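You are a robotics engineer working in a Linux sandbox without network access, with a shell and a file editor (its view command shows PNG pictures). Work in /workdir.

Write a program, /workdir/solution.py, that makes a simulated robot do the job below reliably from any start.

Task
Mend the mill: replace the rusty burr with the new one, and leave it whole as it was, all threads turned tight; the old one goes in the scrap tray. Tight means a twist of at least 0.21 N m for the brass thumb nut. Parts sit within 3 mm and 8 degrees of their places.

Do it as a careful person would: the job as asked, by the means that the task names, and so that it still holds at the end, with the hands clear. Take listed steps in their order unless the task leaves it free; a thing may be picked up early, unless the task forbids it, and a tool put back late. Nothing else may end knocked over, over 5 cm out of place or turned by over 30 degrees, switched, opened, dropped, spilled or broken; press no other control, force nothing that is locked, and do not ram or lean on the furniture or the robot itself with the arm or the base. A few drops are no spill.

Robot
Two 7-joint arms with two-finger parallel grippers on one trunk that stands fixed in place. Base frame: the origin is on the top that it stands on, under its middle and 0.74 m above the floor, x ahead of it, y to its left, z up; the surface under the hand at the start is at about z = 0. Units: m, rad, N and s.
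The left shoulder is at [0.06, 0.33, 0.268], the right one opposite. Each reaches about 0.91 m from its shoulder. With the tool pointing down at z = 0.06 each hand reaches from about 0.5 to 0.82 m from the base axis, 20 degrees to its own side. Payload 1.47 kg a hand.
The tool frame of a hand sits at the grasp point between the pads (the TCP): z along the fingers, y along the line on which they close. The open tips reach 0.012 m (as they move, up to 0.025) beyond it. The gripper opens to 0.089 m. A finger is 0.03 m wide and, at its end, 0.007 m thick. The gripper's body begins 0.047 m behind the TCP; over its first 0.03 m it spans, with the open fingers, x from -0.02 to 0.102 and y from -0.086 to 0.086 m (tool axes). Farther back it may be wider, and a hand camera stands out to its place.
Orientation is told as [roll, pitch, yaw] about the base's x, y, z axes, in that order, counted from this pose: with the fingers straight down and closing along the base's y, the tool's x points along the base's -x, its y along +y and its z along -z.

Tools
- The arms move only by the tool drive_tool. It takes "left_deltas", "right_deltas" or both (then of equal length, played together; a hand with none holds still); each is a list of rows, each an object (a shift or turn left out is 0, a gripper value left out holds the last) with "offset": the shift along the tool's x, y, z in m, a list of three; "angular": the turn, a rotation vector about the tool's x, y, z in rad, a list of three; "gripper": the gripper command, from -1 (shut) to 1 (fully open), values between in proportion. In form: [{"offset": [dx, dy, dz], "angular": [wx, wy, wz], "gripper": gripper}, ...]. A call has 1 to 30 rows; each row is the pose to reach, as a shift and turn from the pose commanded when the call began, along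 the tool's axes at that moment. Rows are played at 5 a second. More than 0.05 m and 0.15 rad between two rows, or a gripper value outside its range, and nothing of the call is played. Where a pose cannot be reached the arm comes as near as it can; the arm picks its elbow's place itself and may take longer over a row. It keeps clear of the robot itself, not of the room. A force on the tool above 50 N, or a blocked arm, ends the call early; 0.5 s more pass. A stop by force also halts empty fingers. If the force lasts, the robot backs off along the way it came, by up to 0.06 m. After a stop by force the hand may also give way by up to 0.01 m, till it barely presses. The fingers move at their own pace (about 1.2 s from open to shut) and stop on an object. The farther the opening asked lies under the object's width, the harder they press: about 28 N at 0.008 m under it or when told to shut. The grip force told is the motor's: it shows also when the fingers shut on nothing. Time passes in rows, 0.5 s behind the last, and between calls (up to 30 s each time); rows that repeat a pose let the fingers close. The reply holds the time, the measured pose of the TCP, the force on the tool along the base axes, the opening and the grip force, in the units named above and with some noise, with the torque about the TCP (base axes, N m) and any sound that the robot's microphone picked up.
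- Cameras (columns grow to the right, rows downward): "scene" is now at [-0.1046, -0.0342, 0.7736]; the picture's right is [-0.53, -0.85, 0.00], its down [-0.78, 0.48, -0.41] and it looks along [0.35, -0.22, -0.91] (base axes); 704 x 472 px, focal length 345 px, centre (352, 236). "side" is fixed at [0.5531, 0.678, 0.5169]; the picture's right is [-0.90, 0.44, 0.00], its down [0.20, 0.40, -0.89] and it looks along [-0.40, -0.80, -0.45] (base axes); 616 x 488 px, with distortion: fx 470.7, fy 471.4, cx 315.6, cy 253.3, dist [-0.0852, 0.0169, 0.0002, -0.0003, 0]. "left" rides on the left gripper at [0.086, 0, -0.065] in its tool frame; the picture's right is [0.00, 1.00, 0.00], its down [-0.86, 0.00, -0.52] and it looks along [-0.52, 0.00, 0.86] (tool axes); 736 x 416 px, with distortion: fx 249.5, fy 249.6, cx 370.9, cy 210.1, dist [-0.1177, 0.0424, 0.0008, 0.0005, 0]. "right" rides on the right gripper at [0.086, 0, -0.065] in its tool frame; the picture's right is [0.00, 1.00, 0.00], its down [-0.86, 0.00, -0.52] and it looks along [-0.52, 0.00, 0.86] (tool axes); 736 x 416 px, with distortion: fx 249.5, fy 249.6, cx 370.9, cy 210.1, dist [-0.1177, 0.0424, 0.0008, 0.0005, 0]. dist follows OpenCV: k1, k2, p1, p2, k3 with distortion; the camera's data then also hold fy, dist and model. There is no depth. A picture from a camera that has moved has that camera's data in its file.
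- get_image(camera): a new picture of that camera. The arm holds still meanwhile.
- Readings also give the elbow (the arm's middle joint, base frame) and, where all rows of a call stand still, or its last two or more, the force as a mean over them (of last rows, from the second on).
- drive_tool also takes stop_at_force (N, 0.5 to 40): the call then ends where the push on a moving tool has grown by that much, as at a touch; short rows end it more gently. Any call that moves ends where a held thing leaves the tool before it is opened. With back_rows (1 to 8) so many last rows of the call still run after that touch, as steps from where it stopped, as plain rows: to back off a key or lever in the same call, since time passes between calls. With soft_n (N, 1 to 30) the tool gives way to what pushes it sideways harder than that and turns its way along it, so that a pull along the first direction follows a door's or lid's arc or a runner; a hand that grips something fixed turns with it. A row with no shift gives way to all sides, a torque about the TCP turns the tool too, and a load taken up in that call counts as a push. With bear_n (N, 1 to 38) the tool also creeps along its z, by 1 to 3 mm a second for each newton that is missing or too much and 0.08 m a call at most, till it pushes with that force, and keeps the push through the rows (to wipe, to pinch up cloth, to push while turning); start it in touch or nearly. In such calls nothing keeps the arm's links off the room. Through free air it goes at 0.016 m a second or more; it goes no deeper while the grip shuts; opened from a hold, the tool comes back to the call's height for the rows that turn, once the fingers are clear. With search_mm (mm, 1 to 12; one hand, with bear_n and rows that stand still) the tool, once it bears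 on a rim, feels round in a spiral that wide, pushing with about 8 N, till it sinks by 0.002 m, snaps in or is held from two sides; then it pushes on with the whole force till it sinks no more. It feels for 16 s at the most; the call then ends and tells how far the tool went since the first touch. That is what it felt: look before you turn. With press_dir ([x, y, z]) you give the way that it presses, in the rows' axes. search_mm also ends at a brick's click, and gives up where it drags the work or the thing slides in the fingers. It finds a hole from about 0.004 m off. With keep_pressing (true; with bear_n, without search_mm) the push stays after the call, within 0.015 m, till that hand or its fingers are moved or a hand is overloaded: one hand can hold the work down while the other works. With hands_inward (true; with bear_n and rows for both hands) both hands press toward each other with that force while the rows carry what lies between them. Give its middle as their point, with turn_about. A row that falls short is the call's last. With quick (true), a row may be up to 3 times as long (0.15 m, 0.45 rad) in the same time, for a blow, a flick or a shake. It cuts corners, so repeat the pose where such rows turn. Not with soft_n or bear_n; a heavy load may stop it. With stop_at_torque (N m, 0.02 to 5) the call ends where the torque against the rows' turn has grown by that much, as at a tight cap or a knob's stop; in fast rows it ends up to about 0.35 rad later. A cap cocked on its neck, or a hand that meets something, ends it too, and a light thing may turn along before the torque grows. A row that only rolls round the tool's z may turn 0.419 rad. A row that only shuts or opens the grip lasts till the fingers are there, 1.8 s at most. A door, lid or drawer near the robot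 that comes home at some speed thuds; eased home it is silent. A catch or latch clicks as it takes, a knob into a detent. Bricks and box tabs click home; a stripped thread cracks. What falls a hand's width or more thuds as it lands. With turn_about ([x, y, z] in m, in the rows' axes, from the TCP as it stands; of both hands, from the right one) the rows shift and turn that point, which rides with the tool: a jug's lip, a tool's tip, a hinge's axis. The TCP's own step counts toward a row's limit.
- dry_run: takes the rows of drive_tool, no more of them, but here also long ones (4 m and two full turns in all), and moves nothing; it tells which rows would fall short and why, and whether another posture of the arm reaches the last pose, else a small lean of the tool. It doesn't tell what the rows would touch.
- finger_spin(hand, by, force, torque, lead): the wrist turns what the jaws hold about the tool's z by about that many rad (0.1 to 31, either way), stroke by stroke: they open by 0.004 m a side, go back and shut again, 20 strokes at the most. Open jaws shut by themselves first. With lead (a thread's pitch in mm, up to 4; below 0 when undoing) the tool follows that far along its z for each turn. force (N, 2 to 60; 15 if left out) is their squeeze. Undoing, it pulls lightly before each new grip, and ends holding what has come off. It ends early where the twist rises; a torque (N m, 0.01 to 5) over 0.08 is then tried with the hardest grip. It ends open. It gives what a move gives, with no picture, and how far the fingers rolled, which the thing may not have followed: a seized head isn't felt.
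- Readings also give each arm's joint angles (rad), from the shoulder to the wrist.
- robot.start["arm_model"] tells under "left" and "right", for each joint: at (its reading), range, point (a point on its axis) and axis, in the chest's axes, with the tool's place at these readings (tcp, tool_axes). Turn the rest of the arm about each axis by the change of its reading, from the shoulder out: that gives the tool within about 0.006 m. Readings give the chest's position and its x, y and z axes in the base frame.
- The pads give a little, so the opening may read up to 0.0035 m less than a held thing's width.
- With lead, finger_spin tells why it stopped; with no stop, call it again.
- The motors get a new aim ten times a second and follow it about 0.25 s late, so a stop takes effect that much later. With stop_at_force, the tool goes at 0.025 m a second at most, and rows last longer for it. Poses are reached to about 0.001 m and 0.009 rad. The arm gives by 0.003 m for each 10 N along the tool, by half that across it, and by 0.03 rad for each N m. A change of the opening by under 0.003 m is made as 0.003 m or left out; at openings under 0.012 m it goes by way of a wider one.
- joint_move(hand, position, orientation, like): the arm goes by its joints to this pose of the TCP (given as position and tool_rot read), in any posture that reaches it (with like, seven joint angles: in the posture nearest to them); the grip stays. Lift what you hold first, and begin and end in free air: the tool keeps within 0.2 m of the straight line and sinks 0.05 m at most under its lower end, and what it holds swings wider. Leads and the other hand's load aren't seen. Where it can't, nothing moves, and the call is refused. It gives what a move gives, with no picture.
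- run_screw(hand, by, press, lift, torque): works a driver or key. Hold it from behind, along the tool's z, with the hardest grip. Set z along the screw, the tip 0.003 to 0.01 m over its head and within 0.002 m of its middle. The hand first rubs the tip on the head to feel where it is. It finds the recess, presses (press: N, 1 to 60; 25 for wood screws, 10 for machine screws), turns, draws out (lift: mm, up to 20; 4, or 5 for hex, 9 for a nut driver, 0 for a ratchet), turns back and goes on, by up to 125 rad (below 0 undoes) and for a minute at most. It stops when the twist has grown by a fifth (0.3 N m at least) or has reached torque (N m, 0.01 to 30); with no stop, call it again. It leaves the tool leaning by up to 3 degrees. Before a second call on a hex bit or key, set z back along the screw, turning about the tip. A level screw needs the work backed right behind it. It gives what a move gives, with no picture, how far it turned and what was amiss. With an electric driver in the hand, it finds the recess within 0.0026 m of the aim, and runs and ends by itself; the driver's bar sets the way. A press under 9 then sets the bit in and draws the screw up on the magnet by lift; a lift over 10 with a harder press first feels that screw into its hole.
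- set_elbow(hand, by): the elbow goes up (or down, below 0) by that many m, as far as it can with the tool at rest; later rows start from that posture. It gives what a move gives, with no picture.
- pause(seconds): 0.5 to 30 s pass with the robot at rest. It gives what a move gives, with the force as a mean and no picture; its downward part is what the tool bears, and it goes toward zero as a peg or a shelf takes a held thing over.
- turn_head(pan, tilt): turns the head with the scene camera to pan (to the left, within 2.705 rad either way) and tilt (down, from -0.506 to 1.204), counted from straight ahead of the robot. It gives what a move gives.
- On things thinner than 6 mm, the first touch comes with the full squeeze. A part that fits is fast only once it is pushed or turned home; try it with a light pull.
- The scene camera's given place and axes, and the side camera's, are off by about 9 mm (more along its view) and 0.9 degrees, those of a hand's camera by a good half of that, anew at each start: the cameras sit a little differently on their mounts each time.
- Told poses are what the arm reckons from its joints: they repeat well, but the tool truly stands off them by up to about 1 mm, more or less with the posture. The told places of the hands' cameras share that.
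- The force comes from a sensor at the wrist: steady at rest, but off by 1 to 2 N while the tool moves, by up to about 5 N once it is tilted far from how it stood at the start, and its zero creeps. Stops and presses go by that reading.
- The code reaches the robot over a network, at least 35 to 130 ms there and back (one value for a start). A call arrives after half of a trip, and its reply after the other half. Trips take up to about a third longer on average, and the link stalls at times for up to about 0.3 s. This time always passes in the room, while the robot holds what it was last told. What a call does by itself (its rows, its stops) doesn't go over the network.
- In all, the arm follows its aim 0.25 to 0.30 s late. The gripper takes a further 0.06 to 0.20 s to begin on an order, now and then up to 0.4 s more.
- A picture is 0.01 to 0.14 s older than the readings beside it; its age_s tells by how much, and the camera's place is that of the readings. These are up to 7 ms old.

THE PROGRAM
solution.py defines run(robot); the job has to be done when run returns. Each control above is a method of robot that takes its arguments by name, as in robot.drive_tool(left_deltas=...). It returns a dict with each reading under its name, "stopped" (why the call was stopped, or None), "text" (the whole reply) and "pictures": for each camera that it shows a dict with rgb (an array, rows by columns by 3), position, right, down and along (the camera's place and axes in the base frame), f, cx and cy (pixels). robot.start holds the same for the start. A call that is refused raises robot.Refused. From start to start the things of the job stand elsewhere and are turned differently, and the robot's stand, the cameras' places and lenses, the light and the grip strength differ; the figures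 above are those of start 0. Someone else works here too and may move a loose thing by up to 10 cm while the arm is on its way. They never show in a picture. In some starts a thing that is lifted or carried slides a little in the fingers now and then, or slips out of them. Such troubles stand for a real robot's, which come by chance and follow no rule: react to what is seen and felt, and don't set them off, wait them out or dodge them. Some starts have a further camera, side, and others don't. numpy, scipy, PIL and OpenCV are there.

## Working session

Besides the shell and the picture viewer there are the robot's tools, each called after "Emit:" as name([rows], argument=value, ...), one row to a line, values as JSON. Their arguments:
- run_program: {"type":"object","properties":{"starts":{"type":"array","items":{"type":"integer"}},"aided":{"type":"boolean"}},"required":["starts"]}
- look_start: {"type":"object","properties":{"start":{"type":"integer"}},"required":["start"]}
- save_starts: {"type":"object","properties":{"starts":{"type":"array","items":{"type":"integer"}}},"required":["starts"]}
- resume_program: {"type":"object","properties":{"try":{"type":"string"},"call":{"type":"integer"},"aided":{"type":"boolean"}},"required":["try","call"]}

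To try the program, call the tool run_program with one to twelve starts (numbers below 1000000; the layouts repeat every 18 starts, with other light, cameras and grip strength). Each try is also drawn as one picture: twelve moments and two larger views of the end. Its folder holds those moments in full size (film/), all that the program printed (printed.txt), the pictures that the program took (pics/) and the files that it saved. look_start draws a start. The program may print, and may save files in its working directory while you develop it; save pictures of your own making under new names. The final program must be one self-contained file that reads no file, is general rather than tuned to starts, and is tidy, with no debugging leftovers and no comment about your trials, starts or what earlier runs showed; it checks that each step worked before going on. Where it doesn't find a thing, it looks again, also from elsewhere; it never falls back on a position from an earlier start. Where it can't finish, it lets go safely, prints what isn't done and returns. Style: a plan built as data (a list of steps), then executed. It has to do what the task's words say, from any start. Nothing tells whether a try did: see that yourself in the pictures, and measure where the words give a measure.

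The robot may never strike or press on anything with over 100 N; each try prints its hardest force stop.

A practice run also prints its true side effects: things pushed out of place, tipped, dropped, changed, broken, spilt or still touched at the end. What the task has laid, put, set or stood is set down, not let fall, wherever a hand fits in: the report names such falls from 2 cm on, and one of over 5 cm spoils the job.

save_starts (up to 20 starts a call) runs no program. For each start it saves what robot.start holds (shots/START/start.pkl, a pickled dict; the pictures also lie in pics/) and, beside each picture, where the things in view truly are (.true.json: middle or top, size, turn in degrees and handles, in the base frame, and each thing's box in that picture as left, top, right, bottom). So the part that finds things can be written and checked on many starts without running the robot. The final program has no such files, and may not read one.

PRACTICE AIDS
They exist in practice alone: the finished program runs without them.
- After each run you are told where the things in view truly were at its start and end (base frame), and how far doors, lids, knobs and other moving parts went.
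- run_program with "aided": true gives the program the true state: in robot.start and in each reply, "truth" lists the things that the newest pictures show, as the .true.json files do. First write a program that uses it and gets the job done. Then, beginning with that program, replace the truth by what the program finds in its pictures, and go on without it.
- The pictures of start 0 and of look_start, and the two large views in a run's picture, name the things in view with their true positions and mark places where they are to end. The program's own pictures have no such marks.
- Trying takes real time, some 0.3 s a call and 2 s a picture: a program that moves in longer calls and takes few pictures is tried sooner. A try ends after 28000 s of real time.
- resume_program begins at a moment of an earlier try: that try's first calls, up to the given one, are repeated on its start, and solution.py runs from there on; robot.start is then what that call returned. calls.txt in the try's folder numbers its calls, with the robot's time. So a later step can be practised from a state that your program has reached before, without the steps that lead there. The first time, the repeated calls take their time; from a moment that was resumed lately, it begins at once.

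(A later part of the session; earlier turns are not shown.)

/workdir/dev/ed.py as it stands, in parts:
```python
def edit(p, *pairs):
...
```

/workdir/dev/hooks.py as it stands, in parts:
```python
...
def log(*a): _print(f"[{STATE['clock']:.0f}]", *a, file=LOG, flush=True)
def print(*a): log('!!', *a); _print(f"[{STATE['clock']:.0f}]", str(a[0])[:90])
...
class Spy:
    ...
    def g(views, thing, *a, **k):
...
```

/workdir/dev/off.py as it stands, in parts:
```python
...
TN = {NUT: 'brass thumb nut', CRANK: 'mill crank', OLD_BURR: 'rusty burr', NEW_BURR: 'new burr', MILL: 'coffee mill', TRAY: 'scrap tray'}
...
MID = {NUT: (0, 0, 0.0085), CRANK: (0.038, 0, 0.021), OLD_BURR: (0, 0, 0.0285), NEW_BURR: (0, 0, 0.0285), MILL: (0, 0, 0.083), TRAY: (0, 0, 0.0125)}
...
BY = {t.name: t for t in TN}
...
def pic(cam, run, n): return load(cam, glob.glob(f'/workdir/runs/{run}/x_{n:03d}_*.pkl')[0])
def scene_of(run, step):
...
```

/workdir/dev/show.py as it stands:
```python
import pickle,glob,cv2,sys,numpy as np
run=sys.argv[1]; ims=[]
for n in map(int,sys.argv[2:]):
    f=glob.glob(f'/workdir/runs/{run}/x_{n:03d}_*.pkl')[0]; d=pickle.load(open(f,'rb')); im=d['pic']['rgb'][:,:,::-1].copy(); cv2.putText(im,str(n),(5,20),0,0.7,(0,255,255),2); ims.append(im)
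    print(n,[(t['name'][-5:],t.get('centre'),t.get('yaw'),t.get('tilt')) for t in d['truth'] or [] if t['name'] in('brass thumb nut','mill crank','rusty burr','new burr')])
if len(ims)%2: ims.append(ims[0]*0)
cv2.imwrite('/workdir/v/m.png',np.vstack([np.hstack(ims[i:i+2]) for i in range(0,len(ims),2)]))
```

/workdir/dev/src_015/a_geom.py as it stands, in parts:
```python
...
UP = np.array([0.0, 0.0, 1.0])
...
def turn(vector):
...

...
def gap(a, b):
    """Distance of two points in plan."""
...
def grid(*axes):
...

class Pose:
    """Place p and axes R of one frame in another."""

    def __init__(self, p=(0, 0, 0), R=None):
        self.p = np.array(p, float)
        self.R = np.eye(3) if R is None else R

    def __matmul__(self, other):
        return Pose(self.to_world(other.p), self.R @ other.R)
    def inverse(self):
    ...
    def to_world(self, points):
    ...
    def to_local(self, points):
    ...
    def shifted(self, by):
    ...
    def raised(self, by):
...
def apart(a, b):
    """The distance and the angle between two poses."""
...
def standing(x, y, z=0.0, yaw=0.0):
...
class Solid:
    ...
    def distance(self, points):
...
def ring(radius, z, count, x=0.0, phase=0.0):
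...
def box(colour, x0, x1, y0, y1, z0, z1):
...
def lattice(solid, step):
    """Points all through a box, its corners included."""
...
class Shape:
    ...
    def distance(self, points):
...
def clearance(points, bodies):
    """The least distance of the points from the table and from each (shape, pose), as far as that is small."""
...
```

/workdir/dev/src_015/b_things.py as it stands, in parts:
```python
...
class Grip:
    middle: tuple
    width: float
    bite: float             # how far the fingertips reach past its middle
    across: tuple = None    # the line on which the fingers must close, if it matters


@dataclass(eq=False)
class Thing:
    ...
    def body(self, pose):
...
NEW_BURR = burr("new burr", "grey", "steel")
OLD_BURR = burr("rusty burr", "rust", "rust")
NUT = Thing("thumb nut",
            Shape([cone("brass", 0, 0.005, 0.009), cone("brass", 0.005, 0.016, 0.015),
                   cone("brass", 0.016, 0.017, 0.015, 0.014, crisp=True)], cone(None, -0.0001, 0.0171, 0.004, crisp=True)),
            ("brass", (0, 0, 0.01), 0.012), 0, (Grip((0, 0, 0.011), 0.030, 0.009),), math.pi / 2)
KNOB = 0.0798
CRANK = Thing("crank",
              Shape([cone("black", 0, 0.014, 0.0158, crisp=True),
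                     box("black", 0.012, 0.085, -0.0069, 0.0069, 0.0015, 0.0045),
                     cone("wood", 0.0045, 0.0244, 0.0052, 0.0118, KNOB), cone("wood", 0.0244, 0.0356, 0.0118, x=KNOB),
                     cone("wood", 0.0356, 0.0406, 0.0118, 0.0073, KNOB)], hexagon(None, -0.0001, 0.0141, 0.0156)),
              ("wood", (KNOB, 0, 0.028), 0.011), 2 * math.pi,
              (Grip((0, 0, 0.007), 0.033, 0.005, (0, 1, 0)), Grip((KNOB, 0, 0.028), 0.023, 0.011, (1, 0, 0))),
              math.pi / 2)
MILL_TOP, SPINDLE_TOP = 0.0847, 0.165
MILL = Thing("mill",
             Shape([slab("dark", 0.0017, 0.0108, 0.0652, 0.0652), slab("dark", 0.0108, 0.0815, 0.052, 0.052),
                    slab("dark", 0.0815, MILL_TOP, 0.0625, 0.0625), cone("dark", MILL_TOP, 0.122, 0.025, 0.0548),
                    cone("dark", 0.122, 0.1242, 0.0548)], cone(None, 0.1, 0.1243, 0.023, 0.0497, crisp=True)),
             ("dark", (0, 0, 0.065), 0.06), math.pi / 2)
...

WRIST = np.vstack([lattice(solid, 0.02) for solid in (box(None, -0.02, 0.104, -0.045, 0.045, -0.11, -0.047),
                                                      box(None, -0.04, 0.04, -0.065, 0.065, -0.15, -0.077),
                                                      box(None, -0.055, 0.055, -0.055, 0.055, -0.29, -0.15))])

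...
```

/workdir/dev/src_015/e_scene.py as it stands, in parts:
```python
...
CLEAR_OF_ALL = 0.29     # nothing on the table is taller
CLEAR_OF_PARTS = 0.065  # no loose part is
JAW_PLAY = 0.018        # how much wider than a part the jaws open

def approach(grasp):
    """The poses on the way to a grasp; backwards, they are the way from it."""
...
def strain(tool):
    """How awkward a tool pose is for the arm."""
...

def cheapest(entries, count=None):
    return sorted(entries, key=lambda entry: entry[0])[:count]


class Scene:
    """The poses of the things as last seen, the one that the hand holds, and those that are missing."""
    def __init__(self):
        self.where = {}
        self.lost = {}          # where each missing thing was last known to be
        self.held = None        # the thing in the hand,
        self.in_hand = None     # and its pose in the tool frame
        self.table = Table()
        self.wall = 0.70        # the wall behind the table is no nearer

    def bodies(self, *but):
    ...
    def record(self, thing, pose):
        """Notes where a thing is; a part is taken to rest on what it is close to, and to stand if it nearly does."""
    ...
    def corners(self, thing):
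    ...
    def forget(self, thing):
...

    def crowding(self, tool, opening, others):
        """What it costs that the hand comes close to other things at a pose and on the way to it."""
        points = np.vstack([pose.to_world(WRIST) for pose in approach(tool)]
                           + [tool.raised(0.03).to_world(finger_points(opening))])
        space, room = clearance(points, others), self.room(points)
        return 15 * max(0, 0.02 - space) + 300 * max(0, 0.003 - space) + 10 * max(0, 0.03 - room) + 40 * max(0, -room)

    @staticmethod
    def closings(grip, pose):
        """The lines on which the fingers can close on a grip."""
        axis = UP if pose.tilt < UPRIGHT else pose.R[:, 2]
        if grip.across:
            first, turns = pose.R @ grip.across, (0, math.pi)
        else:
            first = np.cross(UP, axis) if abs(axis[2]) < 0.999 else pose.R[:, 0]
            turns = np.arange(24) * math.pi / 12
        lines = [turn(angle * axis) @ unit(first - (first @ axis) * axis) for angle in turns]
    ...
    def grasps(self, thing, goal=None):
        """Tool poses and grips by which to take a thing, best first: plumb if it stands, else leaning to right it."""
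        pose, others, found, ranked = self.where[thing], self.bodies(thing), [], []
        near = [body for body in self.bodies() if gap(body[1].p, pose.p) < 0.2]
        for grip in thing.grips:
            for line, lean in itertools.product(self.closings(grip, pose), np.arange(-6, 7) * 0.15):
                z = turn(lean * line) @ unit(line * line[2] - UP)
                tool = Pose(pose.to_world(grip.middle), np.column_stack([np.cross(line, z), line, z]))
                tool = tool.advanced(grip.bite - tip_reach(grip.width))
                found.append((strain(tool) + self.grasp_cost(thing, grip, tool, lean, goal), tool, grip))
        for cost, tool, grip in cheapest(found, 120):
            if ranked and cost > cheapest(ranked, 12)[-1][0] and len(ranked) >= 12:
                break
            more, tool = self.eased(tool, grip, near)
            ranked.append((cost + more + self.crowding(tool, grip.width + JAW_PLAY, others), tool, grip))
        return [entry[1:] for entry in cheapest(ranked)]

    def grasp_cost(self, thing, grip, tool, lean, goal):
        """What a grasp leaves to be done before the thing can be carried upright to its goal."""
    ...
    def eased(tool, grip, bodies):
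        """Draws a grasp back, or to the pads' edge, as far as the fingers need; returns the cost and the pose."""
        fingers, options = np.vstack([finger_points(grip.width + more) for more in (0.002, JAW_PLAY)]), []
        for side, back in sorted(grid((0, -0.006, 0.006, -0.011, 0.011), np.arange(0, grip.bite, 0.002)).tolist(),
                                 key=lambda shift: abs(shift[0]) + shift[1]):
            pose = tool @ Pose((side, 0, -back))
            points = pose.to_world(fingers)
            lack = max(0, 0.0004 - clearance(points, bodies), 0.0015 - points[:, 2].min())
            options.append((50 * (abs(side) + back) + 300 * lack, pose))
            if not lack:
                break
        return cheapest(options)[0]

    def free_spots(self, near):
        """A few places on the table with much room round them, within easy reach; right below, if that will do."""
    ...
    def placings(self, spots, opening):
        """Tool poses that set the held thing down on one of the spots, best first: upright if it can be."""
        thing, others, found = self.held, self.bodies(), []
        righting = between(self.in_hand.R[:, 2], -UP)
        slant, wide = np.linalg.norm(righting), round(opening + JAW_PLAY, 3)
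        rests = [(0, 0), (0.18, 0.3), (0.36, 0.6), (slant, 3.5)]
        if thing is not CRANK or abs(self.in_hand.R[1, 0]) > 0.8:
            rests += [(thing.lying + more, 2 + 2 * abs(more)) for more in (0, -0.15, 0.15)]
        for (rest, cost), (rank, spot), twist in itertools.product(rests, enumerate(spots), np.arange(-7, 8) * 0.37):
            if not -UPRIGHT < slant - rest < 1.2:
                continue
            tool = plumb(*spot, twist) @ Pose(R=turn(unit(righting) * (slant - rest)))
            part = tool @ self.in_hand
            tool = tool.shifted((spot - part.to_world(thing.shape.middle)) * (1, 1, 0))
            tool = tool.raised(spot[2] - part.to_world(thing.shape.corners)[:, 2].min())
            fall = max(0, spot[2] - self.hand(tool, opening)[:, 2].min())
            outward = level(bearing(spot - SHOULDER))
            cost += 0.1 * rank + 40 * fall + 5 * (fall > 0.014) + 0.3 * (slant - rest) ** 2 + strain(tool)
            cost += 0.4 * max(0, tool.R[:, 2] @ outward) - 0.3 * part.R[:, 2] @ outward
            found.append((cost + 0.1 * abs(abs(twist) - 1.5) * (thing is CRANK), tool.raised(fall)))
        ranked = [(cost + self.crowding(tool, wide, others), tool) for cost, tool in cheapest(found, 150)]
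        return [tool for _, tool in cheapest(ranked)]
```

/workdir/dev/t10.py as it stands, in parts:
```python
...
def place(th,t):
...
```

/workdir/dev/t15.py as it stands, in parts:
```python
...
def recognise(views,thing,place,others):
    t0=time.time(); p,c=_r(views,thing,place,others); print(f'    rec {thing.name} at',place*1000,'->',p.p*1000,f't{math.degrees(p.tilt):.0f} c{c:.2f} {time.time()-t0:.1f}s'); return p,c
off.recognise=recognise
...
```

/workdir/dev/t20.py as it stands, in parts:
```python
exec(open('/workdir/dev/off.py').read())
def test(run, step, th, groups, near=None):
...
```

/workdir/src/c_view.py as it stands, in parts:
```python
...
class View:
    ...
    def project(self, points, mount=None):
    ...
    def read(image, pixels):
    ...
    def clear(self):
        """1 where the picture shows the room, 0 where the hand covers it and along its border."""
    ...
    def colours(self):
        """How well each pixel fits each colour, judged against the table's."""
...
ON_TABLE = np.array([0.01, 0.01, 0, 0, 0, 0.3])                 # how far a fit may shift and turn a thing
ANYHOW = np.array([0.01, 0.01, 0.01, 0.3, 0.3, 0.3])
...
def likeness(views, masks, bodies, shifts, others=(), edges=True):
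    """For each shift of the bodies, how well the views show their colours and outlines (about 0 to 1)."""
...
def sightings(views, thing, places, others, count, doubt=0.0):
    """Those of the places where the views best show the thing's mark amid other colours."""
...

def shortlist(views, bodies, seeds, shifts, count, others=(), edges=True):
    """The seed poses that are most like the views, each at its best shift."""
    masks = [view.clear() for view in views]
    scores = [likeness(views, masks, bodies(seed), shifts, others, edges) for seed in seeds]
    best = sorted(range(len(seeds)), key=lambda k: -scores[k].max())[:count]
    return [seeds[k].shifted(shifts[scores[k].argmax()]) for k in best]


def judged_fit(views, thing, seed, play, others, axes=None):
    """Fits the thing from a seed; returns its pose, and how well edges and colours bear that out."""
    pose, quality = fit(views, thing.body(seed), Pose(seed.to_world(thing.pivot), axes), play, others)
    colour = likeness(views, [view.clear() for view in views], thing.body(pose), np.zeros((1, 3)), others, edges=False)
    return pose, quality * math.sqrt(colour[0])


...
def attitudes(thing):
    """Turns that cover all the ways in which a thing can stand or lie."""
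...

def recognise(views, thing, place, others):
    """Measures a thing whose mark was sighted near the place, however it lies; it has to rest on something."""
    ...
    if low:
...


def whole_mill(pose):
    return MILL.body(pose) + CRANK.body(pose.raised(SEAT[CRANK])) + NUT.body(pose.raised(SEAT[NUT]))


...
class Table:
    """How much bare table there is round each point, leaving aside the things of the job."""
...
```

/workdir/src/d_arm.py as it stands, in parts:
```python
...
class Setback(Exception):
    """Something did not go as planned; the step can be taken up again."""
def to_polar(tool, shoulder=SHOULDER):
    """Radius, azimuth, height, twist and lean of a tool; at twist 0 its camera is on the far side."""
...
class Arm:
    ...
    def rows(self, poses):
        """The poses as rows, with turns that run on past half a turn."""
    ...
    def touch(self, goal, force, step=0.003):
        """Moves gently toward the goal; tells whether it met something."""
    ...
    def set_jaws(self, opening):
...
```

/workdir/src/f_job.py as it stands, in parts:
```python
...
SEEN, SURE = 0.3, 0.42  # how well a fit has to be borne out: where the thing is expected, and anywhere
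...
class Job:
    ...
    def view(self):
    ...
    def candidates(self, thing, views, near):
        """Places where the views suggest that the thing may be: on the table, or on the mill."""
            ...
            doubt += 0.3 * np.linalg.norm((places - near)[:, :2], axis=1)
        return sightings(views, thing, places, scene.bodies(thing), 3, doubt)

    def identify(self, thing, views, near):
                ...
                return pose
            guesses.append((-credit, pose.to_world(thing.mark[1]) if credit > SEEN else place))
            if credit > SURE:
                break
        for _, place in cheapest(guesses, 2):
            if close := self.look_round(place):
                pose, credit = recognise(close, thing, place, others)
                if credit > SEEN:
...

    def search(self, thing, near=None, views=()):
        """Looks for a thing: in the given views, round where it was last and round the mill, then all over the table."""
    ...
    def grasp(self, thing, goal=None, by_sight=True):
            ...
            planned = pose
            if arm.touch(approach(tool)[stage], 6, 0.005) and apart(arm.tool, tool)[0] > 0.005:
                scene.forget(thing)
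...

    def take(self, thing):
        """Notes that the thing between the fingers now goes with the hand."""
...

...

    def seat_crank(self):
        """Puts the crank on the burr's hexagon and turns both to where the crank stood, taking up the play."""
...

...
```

```bash
cd /workdir && export OMP_NUM_THREADS=1; python3 - <<'EOF'
import sys; sys.path.insert(0,'dev')
from ed import edit
edit('b_things.py',
 ('''    across: tuple = None    # the line on which the fingers must close, if it matters
''','''    across: tuple = None    # the line on which the fingers must close, if it matters
    cost: float = 0.0       # above 0 for a grip in which the part may swing
'''),
 ('''Grip((KNOB, 0, 0.028), 0.023, 0.011, (1, 0, 0))),
''','''Grip((KNOB, 0, 0.028), 0.023, 0.011, (1, 0, 0)),
               Grip((KNOB, 0, 0.028), 0.023, 0.011, (0, 1, 0), 1.5)),
'''),
 ('''WRIST = np.vstack([lattice(solid, 0.02) for solid in (box(None, -0.02, 0.104, -0.045, 0.045, -0.11, -0.047),
                                                      box(None, -0.04, 0.04, -0.065, 0.065, -0.15, -0.077),
''','''PALM = box(None, -0.02, 0.104, -0.045, 0.045, -0.11, -0.047)
WRIST = np.vstack([lattice(solid, 0.02) for solid in (PALM, box(None, -0.04, 0.04, -0.065, 0.065, -0.15, -0.077),
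'''))
edit('e_scene.py',
 ('''CLEAR_OF_PARTS = 0.065  # no loose part is
''','''CLEAR_OF_PARTS = 0.065  # no loose part is taller
'''),
 ('''        self.table = Table()
        self.wall''','''        self.missed = []        # tool poses at which a grasp failed
        self.table = Table()
        self.wall'''),
 ('''                found.append((strain(tool) + self.grasp_cost(thing, grip, tool, lean, goal), tool, grip))
''','''                if PALM.distance(tool.to_local(self.corners(thing))).min() > 0.004:
                    found.append((grip.cost + strain(tool) + self.grasp_cost(thing, grip, tool, lean, goal), tool, grip))
'''),
 ('''    @staticmethod
    def eased(tool, grip, bodies):''','''    def eased(self, tool, grip, bodies):'''),
 ('''            options.append((50 * (abs(side) + back) + 300 * lack, pose))
            if not lack:
''','''            misses = sum(gap(pose.p, miss.p) < 0.004 and apart(pose, miss)[1] < 0.3 for miss in self.missed)
            options.append((50 * (abs(side) + back) + 300 * lack + misses, pose))
            if not lack and not misses:
'''),
 ('''(0.36, 0.6), (slant, 3.5)]''','''(0.36, 0.6), (max(0, slant - 1.15), 3), (slant, 3.5)]'''))
edit('f_job.py',
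 (('''            if arm.touch(approach(tool)[stage], 6, 0.005) and''','''    def take(self'''),
 '''            blocked = arm.touch(approach(tool)[stage], 6, 0.005) and apart(arm.tool, tool)[0] > 0.005
            if blocked:
                break
        else:
            arm.set_jaws(0)
        if blocked or not -0.004 < arm.opening - grip.width < 0.003:
            scene.missed.append(tool)
            scene.forget(thing)
            raise Setback(f"the fingers did not get hold of the {thing.name}")

'''))
EOF
cat > dev/t21.py <<'EOF'
exec(open('/workdir/dev/off.py').read())
def show(sc,th,n=3):
    t0=time.time(); g=sc.grasps(th)
    for tool,grip in g[:n]: print(th.name,th.grips.index(grip),tool.p*1000,to_polar(tool)[3:].round(2).tolist())
    print(f'{time.time()-t0:.1f}s'); return g
cam,sc=scene_of('018_start208','survey'); sc.where.pop(NUT)
vs=[pic(cam,'018_start208',n) for n in (16,17,18)]; sc.where.pop(CRANK)
pose,cr=recognise(vs,CRANK,np.array([0.26,-0.145,0.125]),sc.bodies()); sc.record(CRANK,pose); print(pose.p,cr)
tool,grip=show(sc,CRANK)[0]
sc.held,sc.in_hand=CRANK,tool.inverse()@sc.where.pop(CRANK)
for t in sc.placings(sc.free_spots(tool.p),0.022)[:3]: print(t.p*1000,to_polar(t)[3:].round(2).tolist(),(t@sc.in_hand).tilt)
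cam,sc=scene_of('018_start207','seat_crank'); sc.record(NUT,standing(0.333,-0.401,0.004))
for k in range(4): sc.missed.append(show(sc,NUT,1)[0][0])
EOF
python3 dev/t21.py
```

```text
[ 0.2 -0.2  0.1] 0.192961454377133
crank 2 [ 244.7 -141.5  146.3] [-0.14, -0.33, -0.25]
crank 0 [ 187.  -192.9  115.9] [-0.21, -0.28, 0.06]
crank 0 [ 189.5 -191.3  115.7] [-0.23, -0.25, 0.21]
3.9s
[310.7 105.3  51.1] [-1.39, -0.2, -0.04] 1.473407649753599e-06
[232.7 141.8  51.1] [1.39, 0.2, -0.04] 1.4731062161068778e-06
[227.3 126.8  51.1] [1.76, 0.2, 0.04] 1.473256940639539e-06
thumb nut 0 [ 333.  -401.    30.9] [1.56, 0.0, 0.0]
1.0s
thumb nut 0 [ 333.  -401.    30.9] [-1.58, 0.0, 0.0]
1.0s
thumb nut 0 [ 333.  -401.    30.9] [-1.05, 0.0, 0.0]
0.8s
thumb nut 0 [ 333.  -407.    30.9] [-1.3, 0.0, 0.0]
1.0s
```

```bash
cd /workdir && export OMP_NUM_THREADS=1; python3 - <<'EOF'
s=open('dev/t21.py').read()
s=s.replace("pose,cr=recognise(vs,CRANK,np.array([0.26,-0.145,0.125]),sc.bodies())","job=Job.__new__(Job); job.scene=sc; pl=job.candidates(CRANK,vs,None); print(np.array(pl)*1000); pose,cr=recognise(vs,CRANK,pl[0],sc.bodies())")
s=s[:s.index("cam,sc=scene_of('018_start207")]
open('dev/t21.py','w').write(s)
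EOF
python3 dev/t21.py; sed -n '/\*\* accident/,$p' runs/018_start206/log.txt | grep -E 'pic |recog|track|!!' | sed -n '1,36p' | cut -c1-110; python3 dev/show.py 018_start206 24 30
```

```text
[[ 245.6 -151.4  115. ]
 [ 255.6 -141.4  145. ]
 [ 540.   -25.    16. ]]
[ 0.3 -0.1  0.1] 0.5856501210546725
crank 2 [ 246.3 -147.3  148.3] [2.27, -0.52, -0.54]
crank 2 [ 245.3 -147.1  145.9] [2.27, -0.41, -0.44]
crank 2 [ 248.1 -147.3  146.5] [2.29, -0.29, -0.35]
1.4s
[ 312.6 -513.3   27.5] [-1.68, -1.05, 0.12] 1.8765408041146094e-06
[ 372.2 -572.9   27.5] [-1.64, -1.05, 0.07] 1.8765999664584964e-06
[ 311.1 -515.    47.9] [-1.68, -0.87, 0.09] 0.18000000001072256
[267] !! setback: (injected) the part slipped in the fingers
[273]   #150 pic 22 views_from
[275]   #153 pic 23 views_from
[277]   #156 pic 24 views_from
[277]     recognise new burr (77,-174,152) y-39 t162 err(-38.2,-32.6,-19.7,4.8,139.6) credit 0.29 8.1s
[277]     recognise new burr (71,-242,154) y22 t130 err(-53.9,-71.7,-9.0,5.6,107.7) credit 0.13 6.6s
[277]     recognise new burr (91,-182,146) y26 t148 err(-18.8,-45.6,-22.8,9.8,126.2) credit 0.23 6.7s
[303]   #159 pic 25 views_from
[305]   #162 pic 26 views_from
[307]   #165 pic 27 views_from
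[307]     recognise new burr (55,-174,160) y83 t142 err(-44.0,-30.2,-7.1,7.1,119.9) credit 0.25 6.5s
[315]   #168 pic 28 views_from
[317]   #171 pic 29 views_from
[319]   #174 pic 30 views_from
[319]     recognise new burr (99,-176,146) y-20 t131 err(-19.8,-47.6,-17.9,24.4,109.0) credit 0.21 6.8s
[327]   #177 pic 31 views_from
[329]   #180 pic 32 views_from
[332]   #183 pic 33 views_from
[332]     recognise new burr (101,-169,124) y-5 t38 err(-6.9,-3.8,1.8,-20.9,16.3) credit 0.42 6.8s
[332]     recognise new burr (118,-160,119) y14 t21 err(0.0,0.1,0.2,-2.0,-0.8) credit 0.53 7.3s
[349]   #186 pic 34 views_from
[352]   #189 pic 35 views_from
[354]   #192 pic 36 views_from
[354]     recognise new burr (102,-177,136) y-7 t54 err(-6.0,-5.6,8.1,-23.1,31.9) credit 0.32 7.5s
[365]   #196 pic 37 confirm
[365]     track new burr (105,-177,136) y-4 t54 err(-4.9,-5.4,8.1,-20.1,31.9) credit 0.43 0.2s
[369]   #198 pic 38 confirm
[369]     track new burr (100,-188,136) y-3 t54 err(-9.9,-15.4,8.1,-19.4,31.9) credit 0.28 0.2s
[376]   #202 pic 39 set_down
[376]     track new burr (92,-215,189) y-3 t62 err(-6.9,-22.7,19.9,-26.2,45.9) credit 0.27 0.2s
[392]   #209 pic 40 confirm
[392]     track new burr (413,-507,0) y177 t0 err(19.1,37.4,-0.5,-19.5,0.0) credit 0.04 0.2s
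[394]   #212 pic 41 views_from
[397]   #215 pic 42 views_from
[401]   #218 pic 43 views_from
[401]     recognise new burr (395,-544,0) y17 t0 err(0.5,-0.1,-0.2,0.5,0.1) credit 0.64 2.3s
24 [(' burr', [0.116, -0.15, 0.145], 136.0, 22), ('crank', [0.41, -0.302, 0.021], 100.0, 0), ('b nut', [0.329, -0.119, 0.009], 24.0, 0), (' burr', [0.241, -0.389, 0.033], -175.0, 0)]
30 [(' burr', [0.116, -0.15, 0.145], 136.0, 22), ('crank', [0.41, -0.302, 0.021], 100.0, 0), ('b nut', [0.329, -0.119, 0.009], 24.0, 0), (' burr', [0.241, -0.389, 0.033], -175.0, 0)]
```

```bash
cd /workdir && export OMP_NUM_THREADS=1; cat > dev/t22.py <<'EOF'
exec(open('/workdir/dev/off.py').read())
run='018_start206'; cam,sc=scene_of(run,'scrap'); rows=[]
for n in (22,23,24,35):
    v=pic(cam,run,n); c=v.project(np.array([0.116,-0.15,0.135])).astype(int); sl=np.s_[max(0,c[1]-60):max(0,c[1]-60)+120,c[0]-60:c[0]+60]
    logs=np.log((v.rgb+6)/(cam.table+6)); px=v.project(np.array([[0.116,-0.15,0.14],[0.117,-0.155,0.13],[0.116,-0.148,0.155]])); l=v.read(logs,px); print(np.column_stack([l[:,1],l[:,0]-l[:,1],l[:,2]-l[:,1]]).round(2).tolist())
    ims=[v.rgb[sl][...,::-1]]+[np.dstack([255*v.colours[k][sl]]*3) for k in ('steel','grey')]
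    rows.append(np.vstack([cv2.resize(i.clip(0,255).astype(np.uint8),None,fx=2,fy=2) for i in ims]))
cv2.imwrite('/workdir/v/m.png',np.hstack(rows))
EOF
python3 dev/t22.py
```

```text
[[-1.3899999856948853, 0.019999999552965164, 0.029999999329447746], [-1.350000023841858, -0.009999999776482582, 0.03999999910593033], [-1.4500000476837158, 0.0, 0.019999999552965164]]
[[-0.4000000059604645, -0.019999999552965164, 0.07000000029802322], [-2.2300000190734863, 0.03999999910593033, 0.15000000596046448], [-0.6100000143051147, -0.019999999552965164, 0.12999999523162842]]
[[-0.41999998688697815, -0.05999999865889549, 0.1599999964237213], [-0.4099999964237213, -0.05999999865889549, 0.1599999964237213], [-0.550000011920929, -0.05000000074505806, 0.15000000596046448]]
[[-0.6299999952316284, -0.05000000074505806, 0.11999999731779099], [-2.119999885559082, 0.0, 0.15000000596046448], [-0.6800000071525574, -0.029999999329447746, 0.12999999523162842]]
```

View /workdir/v/m.png

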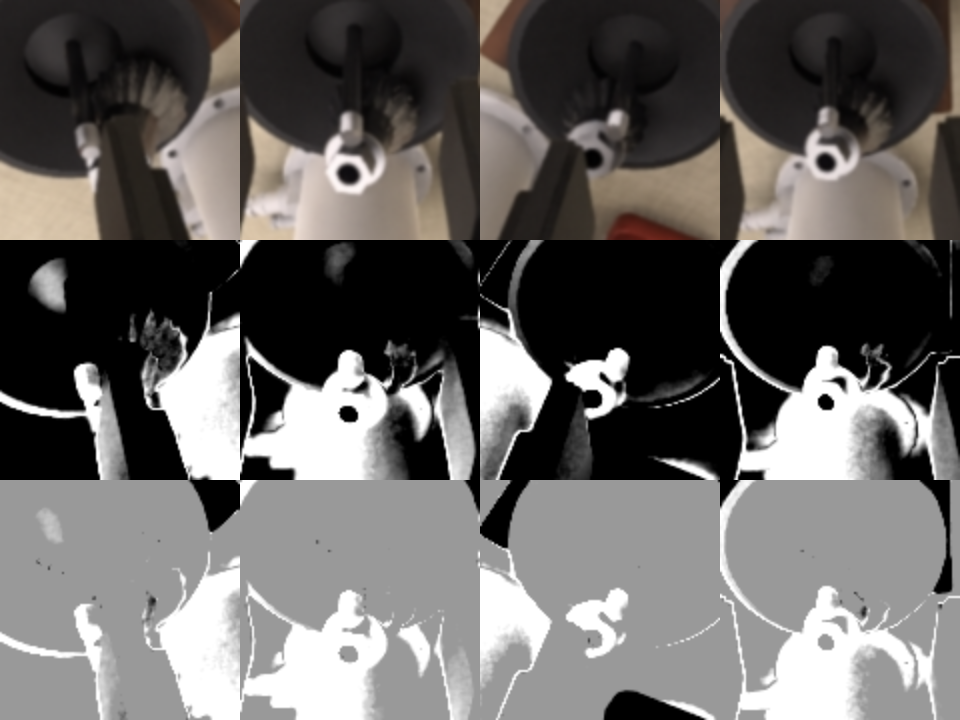

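```bash
cd /workdir && python3 - <<'EOF'
import glob,re
for f in sorted(glob.glob('runs/01[3458]_start*/log.txt')):
    L=open(f).read().split('\n'); step=''
    for i,l in enumerate(L):
        if '==' in l: step=l.split('== ')[1]
        if '!! setback: the part slipped' in l:
            j=i
            while 'set_jaws' not in L[j]: j-=1
            print(f.split('/')[1],step,'|',' '.join(re.sub(r'\[(\d+)\]\s+#\d+ (\S+) p(\S+).*? w([\d.]+) q3=\S+ ?(S \d+)?.*',r'\1:\2\3\5',x) for x in L[j:i] if ' p(' in x)[:230])
EOF
```

```text
013_start15 seat_burr new burr | 274:set_jaws/1(394.1,186.5,55.8) 277:touch/8(393.5,186.4,95.9) 279:line/5(392.8,186.4,260.7)S 5
013_start15 seat_burr new burr | 441:set_jaws/1(381.6,-388.1,55.7) 443:touch/8(382.0,-388.0,95.9) 445:line/5(381.8,-387.6,251.5)S 5
013_start15 seat_crank | 664:set_jaws/1(512.0,-267.5,26.6) 666:touch/8(511.9,-267.3,66.1) 668:line/5(512.1,-267.3,240.3) 669:travel/19(491.9,-197.7,240.4)S 4
013_start3 lay_aside thumb nut | 175:set_jaws/1(187.8,16.2,188.0) 178:roll/14(187.7,15.9,188.6) 179:touch/3(187.5,15.6,194.0) 181:touch/5(187.4,16.1,213.7)S 5
013_start3 lay_aside thumb nut | 218:set_jaws/1(197.4,38.9,148.4) 221:touch/9(197.1,38.9,188.0) 223:line/2(197.0,38.4,238.9) 226:travel/10(528.6,-50.9,240.5)S 10
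014_start1 seat_crank | 292:set_jaws/1(529.8,-133.8,27.0) 294:touch/8(530.4,-133.9,56.4)S 7
014_start3 start_nut | 327:set_jaws/1(480.0,-10.6,27.0) 329:touch/8(480.6,-10.1,66.2)S 8
014_start3 start_nut | 372:set_jaws/1(533.5,10.2,29.0) 375:touch/8(533.5,9.9,69.3)S 8
014_start3 start_nut | 460:set_jaws/1(504.0,-63.9,33.3) 462:touch/8(503.7,-64.4,73.0) 463:glide/3(520.4,-95.9,145.4)S 3
015_start24 start_nut | 312:set_jaws/1(270.0,19.5,26.8) 314:touch/6(269.9,19.4,51.6)S 6
015_start24 start_nut | 343:set_jaws/1(272.4,18.3,26.9) 345:touch/6(272.3,19.0,56.9) 347:go/19(311.4,-71.2,175.8)S 9
015_start25 seat_crank | 286:set_jaws/1(564.7,-236.5,26.5) 288:touch/6(563.7,-236.4,56.9) 290:go/24(524.9,-204.5,77.7)S 5
015_start27 seat_burr new burr | 259:set_jaws/1(186.6,-439.1,55.7) 261:touch/6(186.8,-439.5,85.5) 265:go/14(158.5,-766.6,121.0)S 12
015_start28 seat_crank | 298:set_jaws/1(300.8,-534.8,26.1) 300:touch/6(300.9,-534.9,56.1)
018_start200 lay_aside thumb nut | 167:set_jaws/1(383.2,-267.1,188.6) 171:roll/14(383.2,-267.1,188.7) 172:touch/3(383.3,-267.3,193.9) 174:touch/4(383.0,-267.1,214.3) 179:go/19(249.4,-79.2,52.0)S 19
018_start200 lay_aside crank | 251:set_jaws/1(211.0,-55.9,29.9) 252:touch/6(211.8,-55.7,59.6)S 6
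018_start200 start_nut | 489:set_jaws/1(416.1,68.9,30.2) 490:touch/6(416.3,68.9,59.9)S 6
018_start200 start_nut | 584:set_jaws/1(392.8,41.6,27.0) 586:touch/6(392.6,42.0,56.8) 587:go/19(401.8,15.2,212.1)S 6
018_start204 lay_aside thumb nut | 252:set_jaws/1(335.2,-175.3,149.9) 256:touch/13(346.7,-158.5,210.6) 261:go/21(331.3,-641.9,64.7)S 21
018_start211 lay_aside crank | 196:set_jaws/1(213.0,-29.9,166.1) 199:touch/8(212.8,-30.0,201.5) 203:go/18(445.0,-400.2,88.6)S 18
```

```bash
cd /workdir && export OMP_NUM_THREADS=1; cat > dev/t23.py <<'EOF'
exec(open('/workdir/dev/off.py').read())
run='018_start206'; cam,sc=scene_of(run,'scrap'); th=NEW_BURR; sc.where.pop(th)
for g in ((22,23,24),(25,26,27),(28,29,30),(34,35,36)):
    vs=[pic(cam,run,n) for n in g]; print(g)
    for p in sc.where[MILL].p+ring(0.018,0.13,3):
        t0=time.time(); pose,cr=recognise(vs,th,p,sc.bodies(th)); print('   ',p*1000,'->',pose.to_world(MID[th])*1000,round(math.degrees(pose.tilt)),round(cr,2),f'{time.time()-t0:.0f}s')
EOF
python3 dev/t23.py
```

```text
(22, 23, 24)
    [ 135.8 -129.9  130. ] -> [ 114.7 -148.4  155.6] 35 0.26 11s
    [ 108.8 -114.3  130. ] -> [ 102.2 -139.   142.6] 56 0.2 17s
    [ 108.8 -145.5  130. ] -> [  95.4 -156.7  152.7] 73 0.28 11s
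(25, 26, 27)
    [ 135.8 -129.9  130. ] -> [ 115.3 -144.6  158.7] 35 0.33 11s
    [ 108.8 -114.3  130. ] -> [ 114.6 -137.2  144.7] 4 0.23 8s
    [ 108.8 -145.5  130. ] -> [ 104.8 -155.3  147.3] 37 0.42 10s
(28, 29, 30)
    [ 135.8 -129.9  130. ] -> [ 115.8 -150.8  144.7] 22 0.52 12s
    [ 108.8 -114.3  130. ] -> [ 107.  -139.2  150.9] 36 0.23 11s
    [ 108.8 -145.5  130. ] -> [ 110.1 -153.5  155. ] 55 0.37 8s
(34, 35, 36)
    [ 135.8 -129.9  130. ] -> [ 113.7 -146.2  158.4] 36 0.33 8s
    [ 108.8 -114.3  130. ] -> [ 107.8 -137.4  153. ] 35 0.22 9s
    [ 108.8 -145.5  130. ] -> [ 110.  -152.7  147.3] 35 0.37 9s
```

```bash
cd /workdir && export OMP_NUM_THREADS=1; cat > dev/t24.py <<'EOF'
exec(open('/workdir/dev/off.py').read())
from multiprocessing import Pool
def recognise2(views, thing, place, others):
    step, found = 0.004, []
    s=np.arange(-4,5)*step; shifts=grid(s,s,s[1:-1])
    seeds = [Pose(place - R @ thing.mark[1], R) for R in attitudes(thing)]
    masks=[v.clear() for v in views]; ranked=[]
    for seed in seeds:
        score=likeness(views,masks,thing.body(seed),shifts)
        order=np.argsort(-score)[:6]
        for k in order:
            pose=seed.shifted(shifts[k]); space=clearance(pose.to_world(thing.shape.corners[::3]), others)
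            ranked.append((-score[k]/(1+(space/0.012)**2),pose))
    best=[]
    for c,pose in cheapest(ranked):
        if all(max(apart(pose,b)*np.array([1,0.02]))>0.006 for b in best): best.append(pose)
        if len(best)==10: break
    for seed in best:
        pose, credit = judged_fit(views, thing, seed, ANYHOW, others)
        space = clearance(pose.to_world(thing.shape.corners), others)
        found.append((pose, credit / (1 + (min(space, 0.002) / 0.005) ** 2)))
    return max(found, key=lambda pair: pair[1])
run='018_start206'; cam,sc=scene_of(run,'scrap'); th=NEW_BURR; sc.where.pop(th)
def go(a):
    g,p=a; vs=[pic(cam,run,n) for n in g]
    t0=time.time(); pose,cr=recognise2(vs,th,p,sc.bodies(th)); return f'{g} {p*1000} -> {pose.to_world(MID[th])*1000} {round(math.degrees(pose.tilt))} {cr:.2f} {time.time()-t0:.0f}s'
print(os.cpu_count())
with Pool(4) as P:
    for r in P.map(go,[(g,p) for g in ((22,23,24),(25,26,27),(28,29,30),(34,35,36)) for p in sc.where[MILL].p+ring(0.018,0.13,3)]): print(r)
EOF
python3 dev/t24.py
```

```text
2
(22, 23, 24) [ 135.8 -129.9  130. ] -> [ 118.5 -147.6  143.2] 17 0.31 22s
(22, 23, 24) [ 108.8 -114.3  130. ] -> [ 102.6 -137.7  147.1] 49 0.22 23s
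(22, 23, 24) [ 108.8 -145.5  130. ] -> [ 116.4 -150.7  144.2] 22 0.42 21s
(25, 26, 27) [ 135.8 -129.9  130. ] -> [ 119.3 -146.8  145.1] 20 0.31 20s
(25, 26, 27) [ 108.8 -114.3  130. ] -> [ 120.5 -132.4  148.2] 53 0.27 23s
(25, 26, 27) [ 108.8 -145.5  130. ] -> [ 115.4 -150.   146. ] 24 0.43 22s
(28, 29, 30) [ 135.8 -129.9  130. ] -> [ 120.6 -146.1  144.7] 19 0.27 24s
(28, 29, 30) [ 108.8 -114.3  130. ] -> [ 100.3 -139.   143.6] 48 0.22 25s
(28, 29, 30) [ 108.8 -145.5  130. ] -> [ 115.6 -150.5  144.7] 22 0.49 26s
(34, 35, 36) [ 135.8 -129.9  130. ] -> [ 118.7 -146.5  143.9] 17 0.28 25s
(34, 35, 36) [ 108.8 -114.3  130. ] -> [ 104.3 -134.9  149.3] 36 0.23 24s
(34, 35, 36) [ 108.8 -145.5  130. ] -> [ 115.6 -150.1  145. ] 21 0.46 23s
```

```bash
cd /workdir && export OMP_NUM_THREADS=1; cat > dev/t24.py <<'EOF'
exec(open('/workdir/dev/off.py').read())
from multiprocessing import Pool
def recognise2(views, thing, place, others):
    step, low, found = max(0.004, thing.shape.radius / 20), place[2] < MILL_TOP, []
    s=np.arange(-4,5)*step
    coarse, fine = (grid(s[::4]*.6,s[::4]*.6,[0]), grid(s,s,[0])) if low else (np.zeros((1,3)), grid(s,s,s[1:-1]))
    def support(pose, scale):
        space = clearance(pose.to_world(thing.shape.corners[::2]), others)
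        return 1 / (1 + (space / scale) ** 2)
    seeds = [Pose(place - R @ thing.mark[1], R) for R in attitudes(thing)]
    for least, most, count in ((0, 0.2, 2), (0.2, 2.6, 7), (2.6, 4, 2)):
        band = [seed for seed in seeds if least <= seed.tilt < most]
        band = shortlist(views, thing.body, band, coarse, 35 * count, edges=False)
        masks=[v.clear() for v in views]; ranked=[]
        for seed in band:
            score=likeness(views,masks,thing.body(seed),fine); pose=seed.shifted(fine[score.argmax()])
            ranked.append((-score.max()*support(pose,0.012),pose))
        for _,seed in cheapest(ranked,count):
            pose, credit = judged_fit(views, thing, seed, ANYHOW, others)
            space = clearance(pose.to_world(thing.shape.corners), others)
            found.append((pose, credit / (1 + (min(space, 0.002) / 0.005) ** 2)))
    return max(found, key=lambda pair: pair[1])
def go(a):
    run,step,name,g,p=a; th=BY[name]; cam,sc=scene_of(run,step); sc.where.pop(th,None); vs=[pic(cam,run,n) for n in g]
    if 'survey' in step and th is CRANK: sc.where.pop(NUT)
    if p is None: job=Job.__new__(Job); job.scene=sc; p=job.candidates(th,vs,None)[0]
    else: p=sc.where[MILL].p+p
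    t=vs[1].truth[TN[th]]
    t0=time.time(); pose,cr=recognise2(vs,th,p,sc.bodies(th)); return f"{name} {g} {p*1000} -> {(pose.to_world(MID[th])-t['centre'])*1000} {round(math.degrees(pose.tilt))}/{t['tilt']} {cr:.2f} {time.time()-t0:.0f}s"
J=[('018_start206','scrap','new burr',g,p) for g in ((22,23,24),(25,26,27),(28,29,30),(34,35,36)) for p in ring(0.018,0.13,3)[::2]]
J+=[('018_start208','survey','crank',g,None) for g in ((13,14,15),(16,17,18))]+[('018_start204','survey','thumb nut',(9,10,11),None)]
with Pool(2) as P:
    for r in P.map(go,J,1): print(r)
EOF
grep -B8 -m1 'recognise thumb' runs/018_start204/log.txt | grep pic;  grep -B8 'recognise thumb' runs/018_start203/log.txt | grep pic; python3 dev/t24.py
```

```text
[190]   #98 pic 9 views_from
[193]   #101 pic 10 views_from
[196]   #104 pic 11 views_from
[354]   #202 pic 35 views_from
[358]   #205 pic 36 views_from
[361]   #208 pic 37 views_from
[384]   #211 pic 38 views_from
[387]   #214 pic 39 views_from
[391]   #217 pic 40 views_from
new burr (22, 23, 24) [ 135.8 -129.9  130. ] -> [ 2.5  2.4 -1.8] 17/22 0.31 13s
new burr (22, 23, 24) [ 108.8 -145.5  130. ] -> [-4.  -9.7 -0.3] 36/22 0.28 13s
new burr (25, 26, 27) [ 135.8 -129.9  130. ] -> [3.3 3.2 0.1] 20/22 0.31 11s
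new burr (25, 26, 27) [ 108.8 -145.5  130. ] -> [-2.9 -5.4  1.6] 33/22 0.40 10s
new burr (28, 29, 30) [ 135.8 -129.9  130. ] -> [ 4.6  3.9 -0.3] 19/22 0.27 13s
new burr (28, 29, 30) [ 108.8 -145.5  130. ] -> [-0.2 -0.8 -0.3] 23/22 0.53 10s
new burr (34, 35, 36) [ 135.8 -129.9  130. ] -> [ 2.3  2.9 -1.2] 17/22 0.31 10s
new burr (34, 35, 36) [ 108.8 -145.5  130. ] -> [-0.4 -0.1 -0. ] 21/22 0.46 10s
crank (13, 14, 15) [ 250.6 -146.4  135. ] -> [ 0.5 -0.6 -0.4] 104/104 0.56 25s
crank (16, 17, 18) [ 245.6 -151.4  115. ] -> [ 0.4 -0.5 -0.5] 103/104 0.58 21s
thumb nut (9, 10, 11) [ 335.3 -176.5  135. ] -> [ 1.1 -0.  -0.4] 7/8 0.59 6s
```

```bash
cd /workdir && export OMP_NUM_THREADS=1; python3 - <<'EOF'
import sys; sys.path.insert(0,'dev')
from ed import edit
edit('e_scene.py',('''def cheapest(entries, count=None):
    return sorted(entries, key=lambda entry: entry[0])[:count]


''',''))
edit('a_geom.py',('''class Pose:''','''def cheapest(entries, count=None):
    return sorted(entries, key=lambda entry: entry[0])[:count]


class Pose:'''))
edit('c_view.py',
 (('def shortlist(','def judged_fit'),'''def shortlist(views, bodies, seeds, shifts, count, edges=True, weight=lambda pose: 1):
    """The seed poses that are most like the views, each at its best shift."""
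    masks, ranked = [view.clear() for view in views], []
    for seed in seeds:
        scores = likeness(views, masks, bodies(seed), shifts, edges=edges)
        pose = seed.shifted(shifts[scores.argmax()])
        ranked.append((-scores.max() * weight(pose), pose))
    return [pose for _, pose in cheapest(ranked, count)]


'''),
 (('def recognise(','def whole_mill'),'''def recognise(views, thing, place, others, hints=()):
    """Measures a thing whose mark was sighted near the place, however it lies; it has to rest on something."""
    low, steps = place[2] < MILL_TOP, np.arange(-4, 5) * max(0.0035, thing.shape.radius / 20)
    coarse = grid(steps[1::3], steps[1::3], [0]) if low else np.zeros((1, 3))
    fine = grid(steps, steps, [0] if low else steps[1:-1])

    def support(pose, tolerance=0.012, most=1.0):
        space = clearance(pose.to_world(thing.shape.corners), others) if thing.grips else 0
        return 1 / (1 + (min(space, most) / tolerance) ** 2)

    seeds, best = [Pose(place - R @ thing.mark[1], R) for R in attitudes(thing)], list(hints)
    if low:
        seeds = [seed.raised(-seed.to_world(thing.shape.corners)[:, 2].min()) for seed in seeds]
        seeds = [seed for seed in seeds if seed.to_world(thing.mark[1])[2] < place[2] + 0.025]
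    for least, most, count in ((0, 0.2, 2), (0.2, 2.6, 7), (2.6, 4, 2)):
        band = [seed for seed in seeds if least <= seed.tilt < most]
        band = shortlist(views, thing.body, band, coarse, 30 * count, edges=False)
        best += shortlist(views, thing.body, band, fine, count, weight=support)
    fits = [judged_fit(views, thing, seed, ANYHOW if thing.grips else ON_TABLE, others) for seed in best]
    fits = [(pose, credit * support(pose, 0.005, 1.0 if low else 0.002)) for pose, credit in fits]
    return max(fits, key=lambda pair: pair[1])


'''))
edit('f_job.py',
 ('''        return sightings(views, thing, places, scene.bodies(thing), 3, doubt)
''','''        places = sightings(views, thing, places, scene.bodies(thing), 3, doubt)
        if thing is NEW_BURR and near is not None and gap(near, scene.where[MILL].p) < 0.07:
            places.extend(scene.where[MILL].to_world(ring(0.015, 0.125, 3)))    # steel mirrors the dark hopper
        return places
'''),
 ('''            guesses.append((-credit, pose.to_world(thing.mark[1]) if credit > SEEN else place))
''','''            guesses.append((-credit, pose.to_world(thing.mark[1]) if credit > SEEN else place, pose))
'''),
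 ('''        for _, place in cheapest(guesses, 2):
''','''        for _, place, guess in cheapest(guesses, 2):
'''),
 ('recognise(close, thing, place, others)','recognise(close, thing, place, others, [guess])'))
EOF
cat > dev/t25.py <<'EOF'
# regression of recognise on every look_round triple of the logged runs
exec(open('/workdir/dev/off.py').read())
import re
from multiprocessing import Pool
J=[]
for f in sorted(glob.glob('/workdir/runs/01[458]_start*/log.txt')):
    run=f.split('/')[-2]; L=open(f).read().split('\n'); pics=[]; step='survey'; prev='survey'; k=0
    for l in L:
        if '== ' in l: prev,step=step,l.split('== ')[1].split()[0]
        m=re.search(r'pic (\d+) (\w+)',l)
        if m: pics=pics+[int(m[1])] if m[2]=='views_from' else []
        m=re.search(r'recognise (.*?) \(.*credit ([\d.]+)',l)
        if m and step!='survey' and len(pics)>=3:
            if k<3 and run[-3:] not in ('208',): J.append((run,step,m[1],pics[-3:],float(m[2]))); k+=1
            pics=[]
def go(a):
    run,step,name,g,old=a; th=BY[name]
    cam,sc=scene_of(run,'survey'); vs=[pic(cam,run,n) for n in g]; T={}
    for v in vs: T.update(v.truth)
    for o in (NUT,CRANK,OLD_BURR,NEW_BURR):
        t=T.get(TN[o]); sc.where.pop(o)
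        if t and o is not th and t['tilt']<10: R=turn(math.radians(t['yaw'])*UP); sc.where[o]=Pose(t['centre']-R@MID[o],R)
    t=T.get(TN[th]); job=Job.__new__(Job); job.scene=sc; t0=time.time(); best=None
    for p in job.candidates(th,vs,vs[1].tool.p*(1,1,0)):
        pose,cr=recognise(vs,th,p,sc.bodies(th))
        if best is None or cr>best[1]: best=pose,cr
        if cr>SURE: break
    if not best: return f'{run} {name} {g} none (old {old}) {t and t["centre"]}'
    pose,cr=best
    return f"{run} {name} {g} {t and (pose.to_world(MID[th])-t['centre'])*1000} {round(math.degrees(pose.tilt))}/{t and t['tilt']} {cr:.2f} (old {old}) {time.time()-t0:.0f}s"
with Pool(2) as P:
    for r in P.imap(go,J,1): print(r,flush=True)
EOF
timeout 570 python3 dev/t25.py
```

```text
014_start1 crank [26, 27, 28] [-1.4  0.2  0.8] 2/0 0.54 (old 0.77) 10s
014_start17 crank [26, 27, 28] [-0.   0.3 -0. ] 0/0 0.76 (old 0.75) 12s
014_start3 thumb nut [30, 31, 32] None 178/None 0.68 (old 0.67) 3s
014_start3 thumb nut [33, 34, 35] None 178/None 0.65 (old 0.65) 5s
014_start3 thumb nut [38, 39, 40] None 178/None 0.67 (old 0.65) 4s
014_start4 thumb nut [30, 31, 32] [-0.1 -0.4 -0.7] 1/0 0.83 (old 0.83) 4s
015_start23 thumb nut [30, 31, 32] [-0.1  0.   0. ] 3/0 0.78 (old 0.78) 6s
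015_start24 thumb nut [30, 31, 32] [ 0.1  0.5 -1.4] 2/0 0.71 (old 0.71) 6s
015_start24 thumb nut [35, 36, 37] [ 0.  -1.3  0.4] 1/0 0.77 (old 0.77) 6s
015_start25 crank [26, 27, 28] [ 1.4 -0.7 -0. ] 0/0 0.76 (old 0.76) 11s
015_start27 new burr [23, 24, 25] [-0.   0.1  0.2] 0/0 0.71 (old 0.71) 7s
015_start28 crank [26, 27, 28] [0.9 0.8 0.1] 0/0 0.80 (old 0.8) 12s
018_start200 thumb nut [10, 11, 12] None 174/None 0.74 (old 0.74) 4s
018_start200 thumb nut [13, 14, 15] None 179/None 0.71 (old 0.71) 5s
018_start200 crank [22, 23, 24] None 81/None 0.73 (old 0.73) 10s
018_start201 crank [15, 16, 17] [1.6 1.  0.4] 82/81 0.60 (old 0.6) 13s
018_start201 crank [18, 19, 20] [1.4 1.2 0.4] 81/81 0.51 (old 0.4) 13s
018_start202 thumb nut [11, 12, 13] [ 1.1 -0.2  0.1] 5/0 0.77 (old 0.78) 5s
018_start203 new burr [22, 23, 24] [ 0.3 -0.1 -0. ] 0/0 0.69 (old 0.69) 8s
018_start203 thumb nut [35, 36, 37] [-1.9  0.6  5.8] 156/40 0.37 (old 0.41) 29s
018_start203 thumb nut [38, 39, 40] [1.3 1.8 4.3] 114/40 0.41 (old 0.54) 21s
018_start204 thumb nut [9, 10, 11] [ 1.1 -0.  -0.4] 8/8 0.58 (old 0.59) 9s
018_start204 thumb nut [19, 20, 21] [ 1.3 -0.7  0.6] 6/0 0.78 (old 0.78) 6s
018_start205 new burr [24, 25, 26] [ 1.3 -0.   1.6] 100/101 0.65 (old 0.65) 8s
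018_start205 new burr [27, 28, 29] [1.3 0.1 1. ] 100/101 0.59 (old 0.59) 10s
018_start206 new burr [22, 23, 24] [-0.8 -1.9 -0.8] 23/22 0.40 (old 0.29) 41s
018_start206 new burr [25, 26, 27] [-0.7 -1.5 -0.7] 23/22 0.48 (old 0.25) 23s
018_start206 new burr [28, 29, 30] [-0.3 -0.9 -0.4] 22/22 0.51 (old 0.21) 21s
018_start207 thumb nut [34, 35, 36] [ 0.1 -0.3 -1. ] 1/0 0.71 (old 0.7) 3s
018_start207 thumb nut [39, 40, 41] [-0.1 -0.3 -1.1] 1/0 0.70 (old 0.7) 3s
018_start207 thumb nut [44, 45, 46] [ 0.3 -0.3 -1.1] 1/0 0.71 (old 0.71) 3s
018_start209 thumb nut [9, 10, 11] [-7.  10.4  4.3] 50/0 0.55 (old 0.55) 3s
018_start209 thumb nut [12, 13, 14] [ 0.2 -0.3 -0.7] 0/0 0.74 (old 0.75) 4s
018_start210 rusty burr [18, 19, 20] [-0.4  0.3  0.2] 101/101 0.66 (old 0.05) 4s
018_start210 rusty burr [21, 22, 23] [-0.3  0.2 -0. ] 101/101 0.63 (old 0.02) 4s
018_start210 rusty burr [24, 25, 26] [-1.5  0.5 -1.8] 102/101 0.49 (old 0.27) 4s
018_start211 crank [14, 15, 16] [0.1 0.2 0.5] 0/0 0.75 (old 0.76) 7s
018_start211 crank [34, 35, 36] [ 0.8 -0.4  0.9] 162/163 0.58 (old 0.57) 8s
018_start211 crank [37, 38, 39] [ 0.7 -0.5  0.5] 162/163 0.58 (old 0.58) 7s
```

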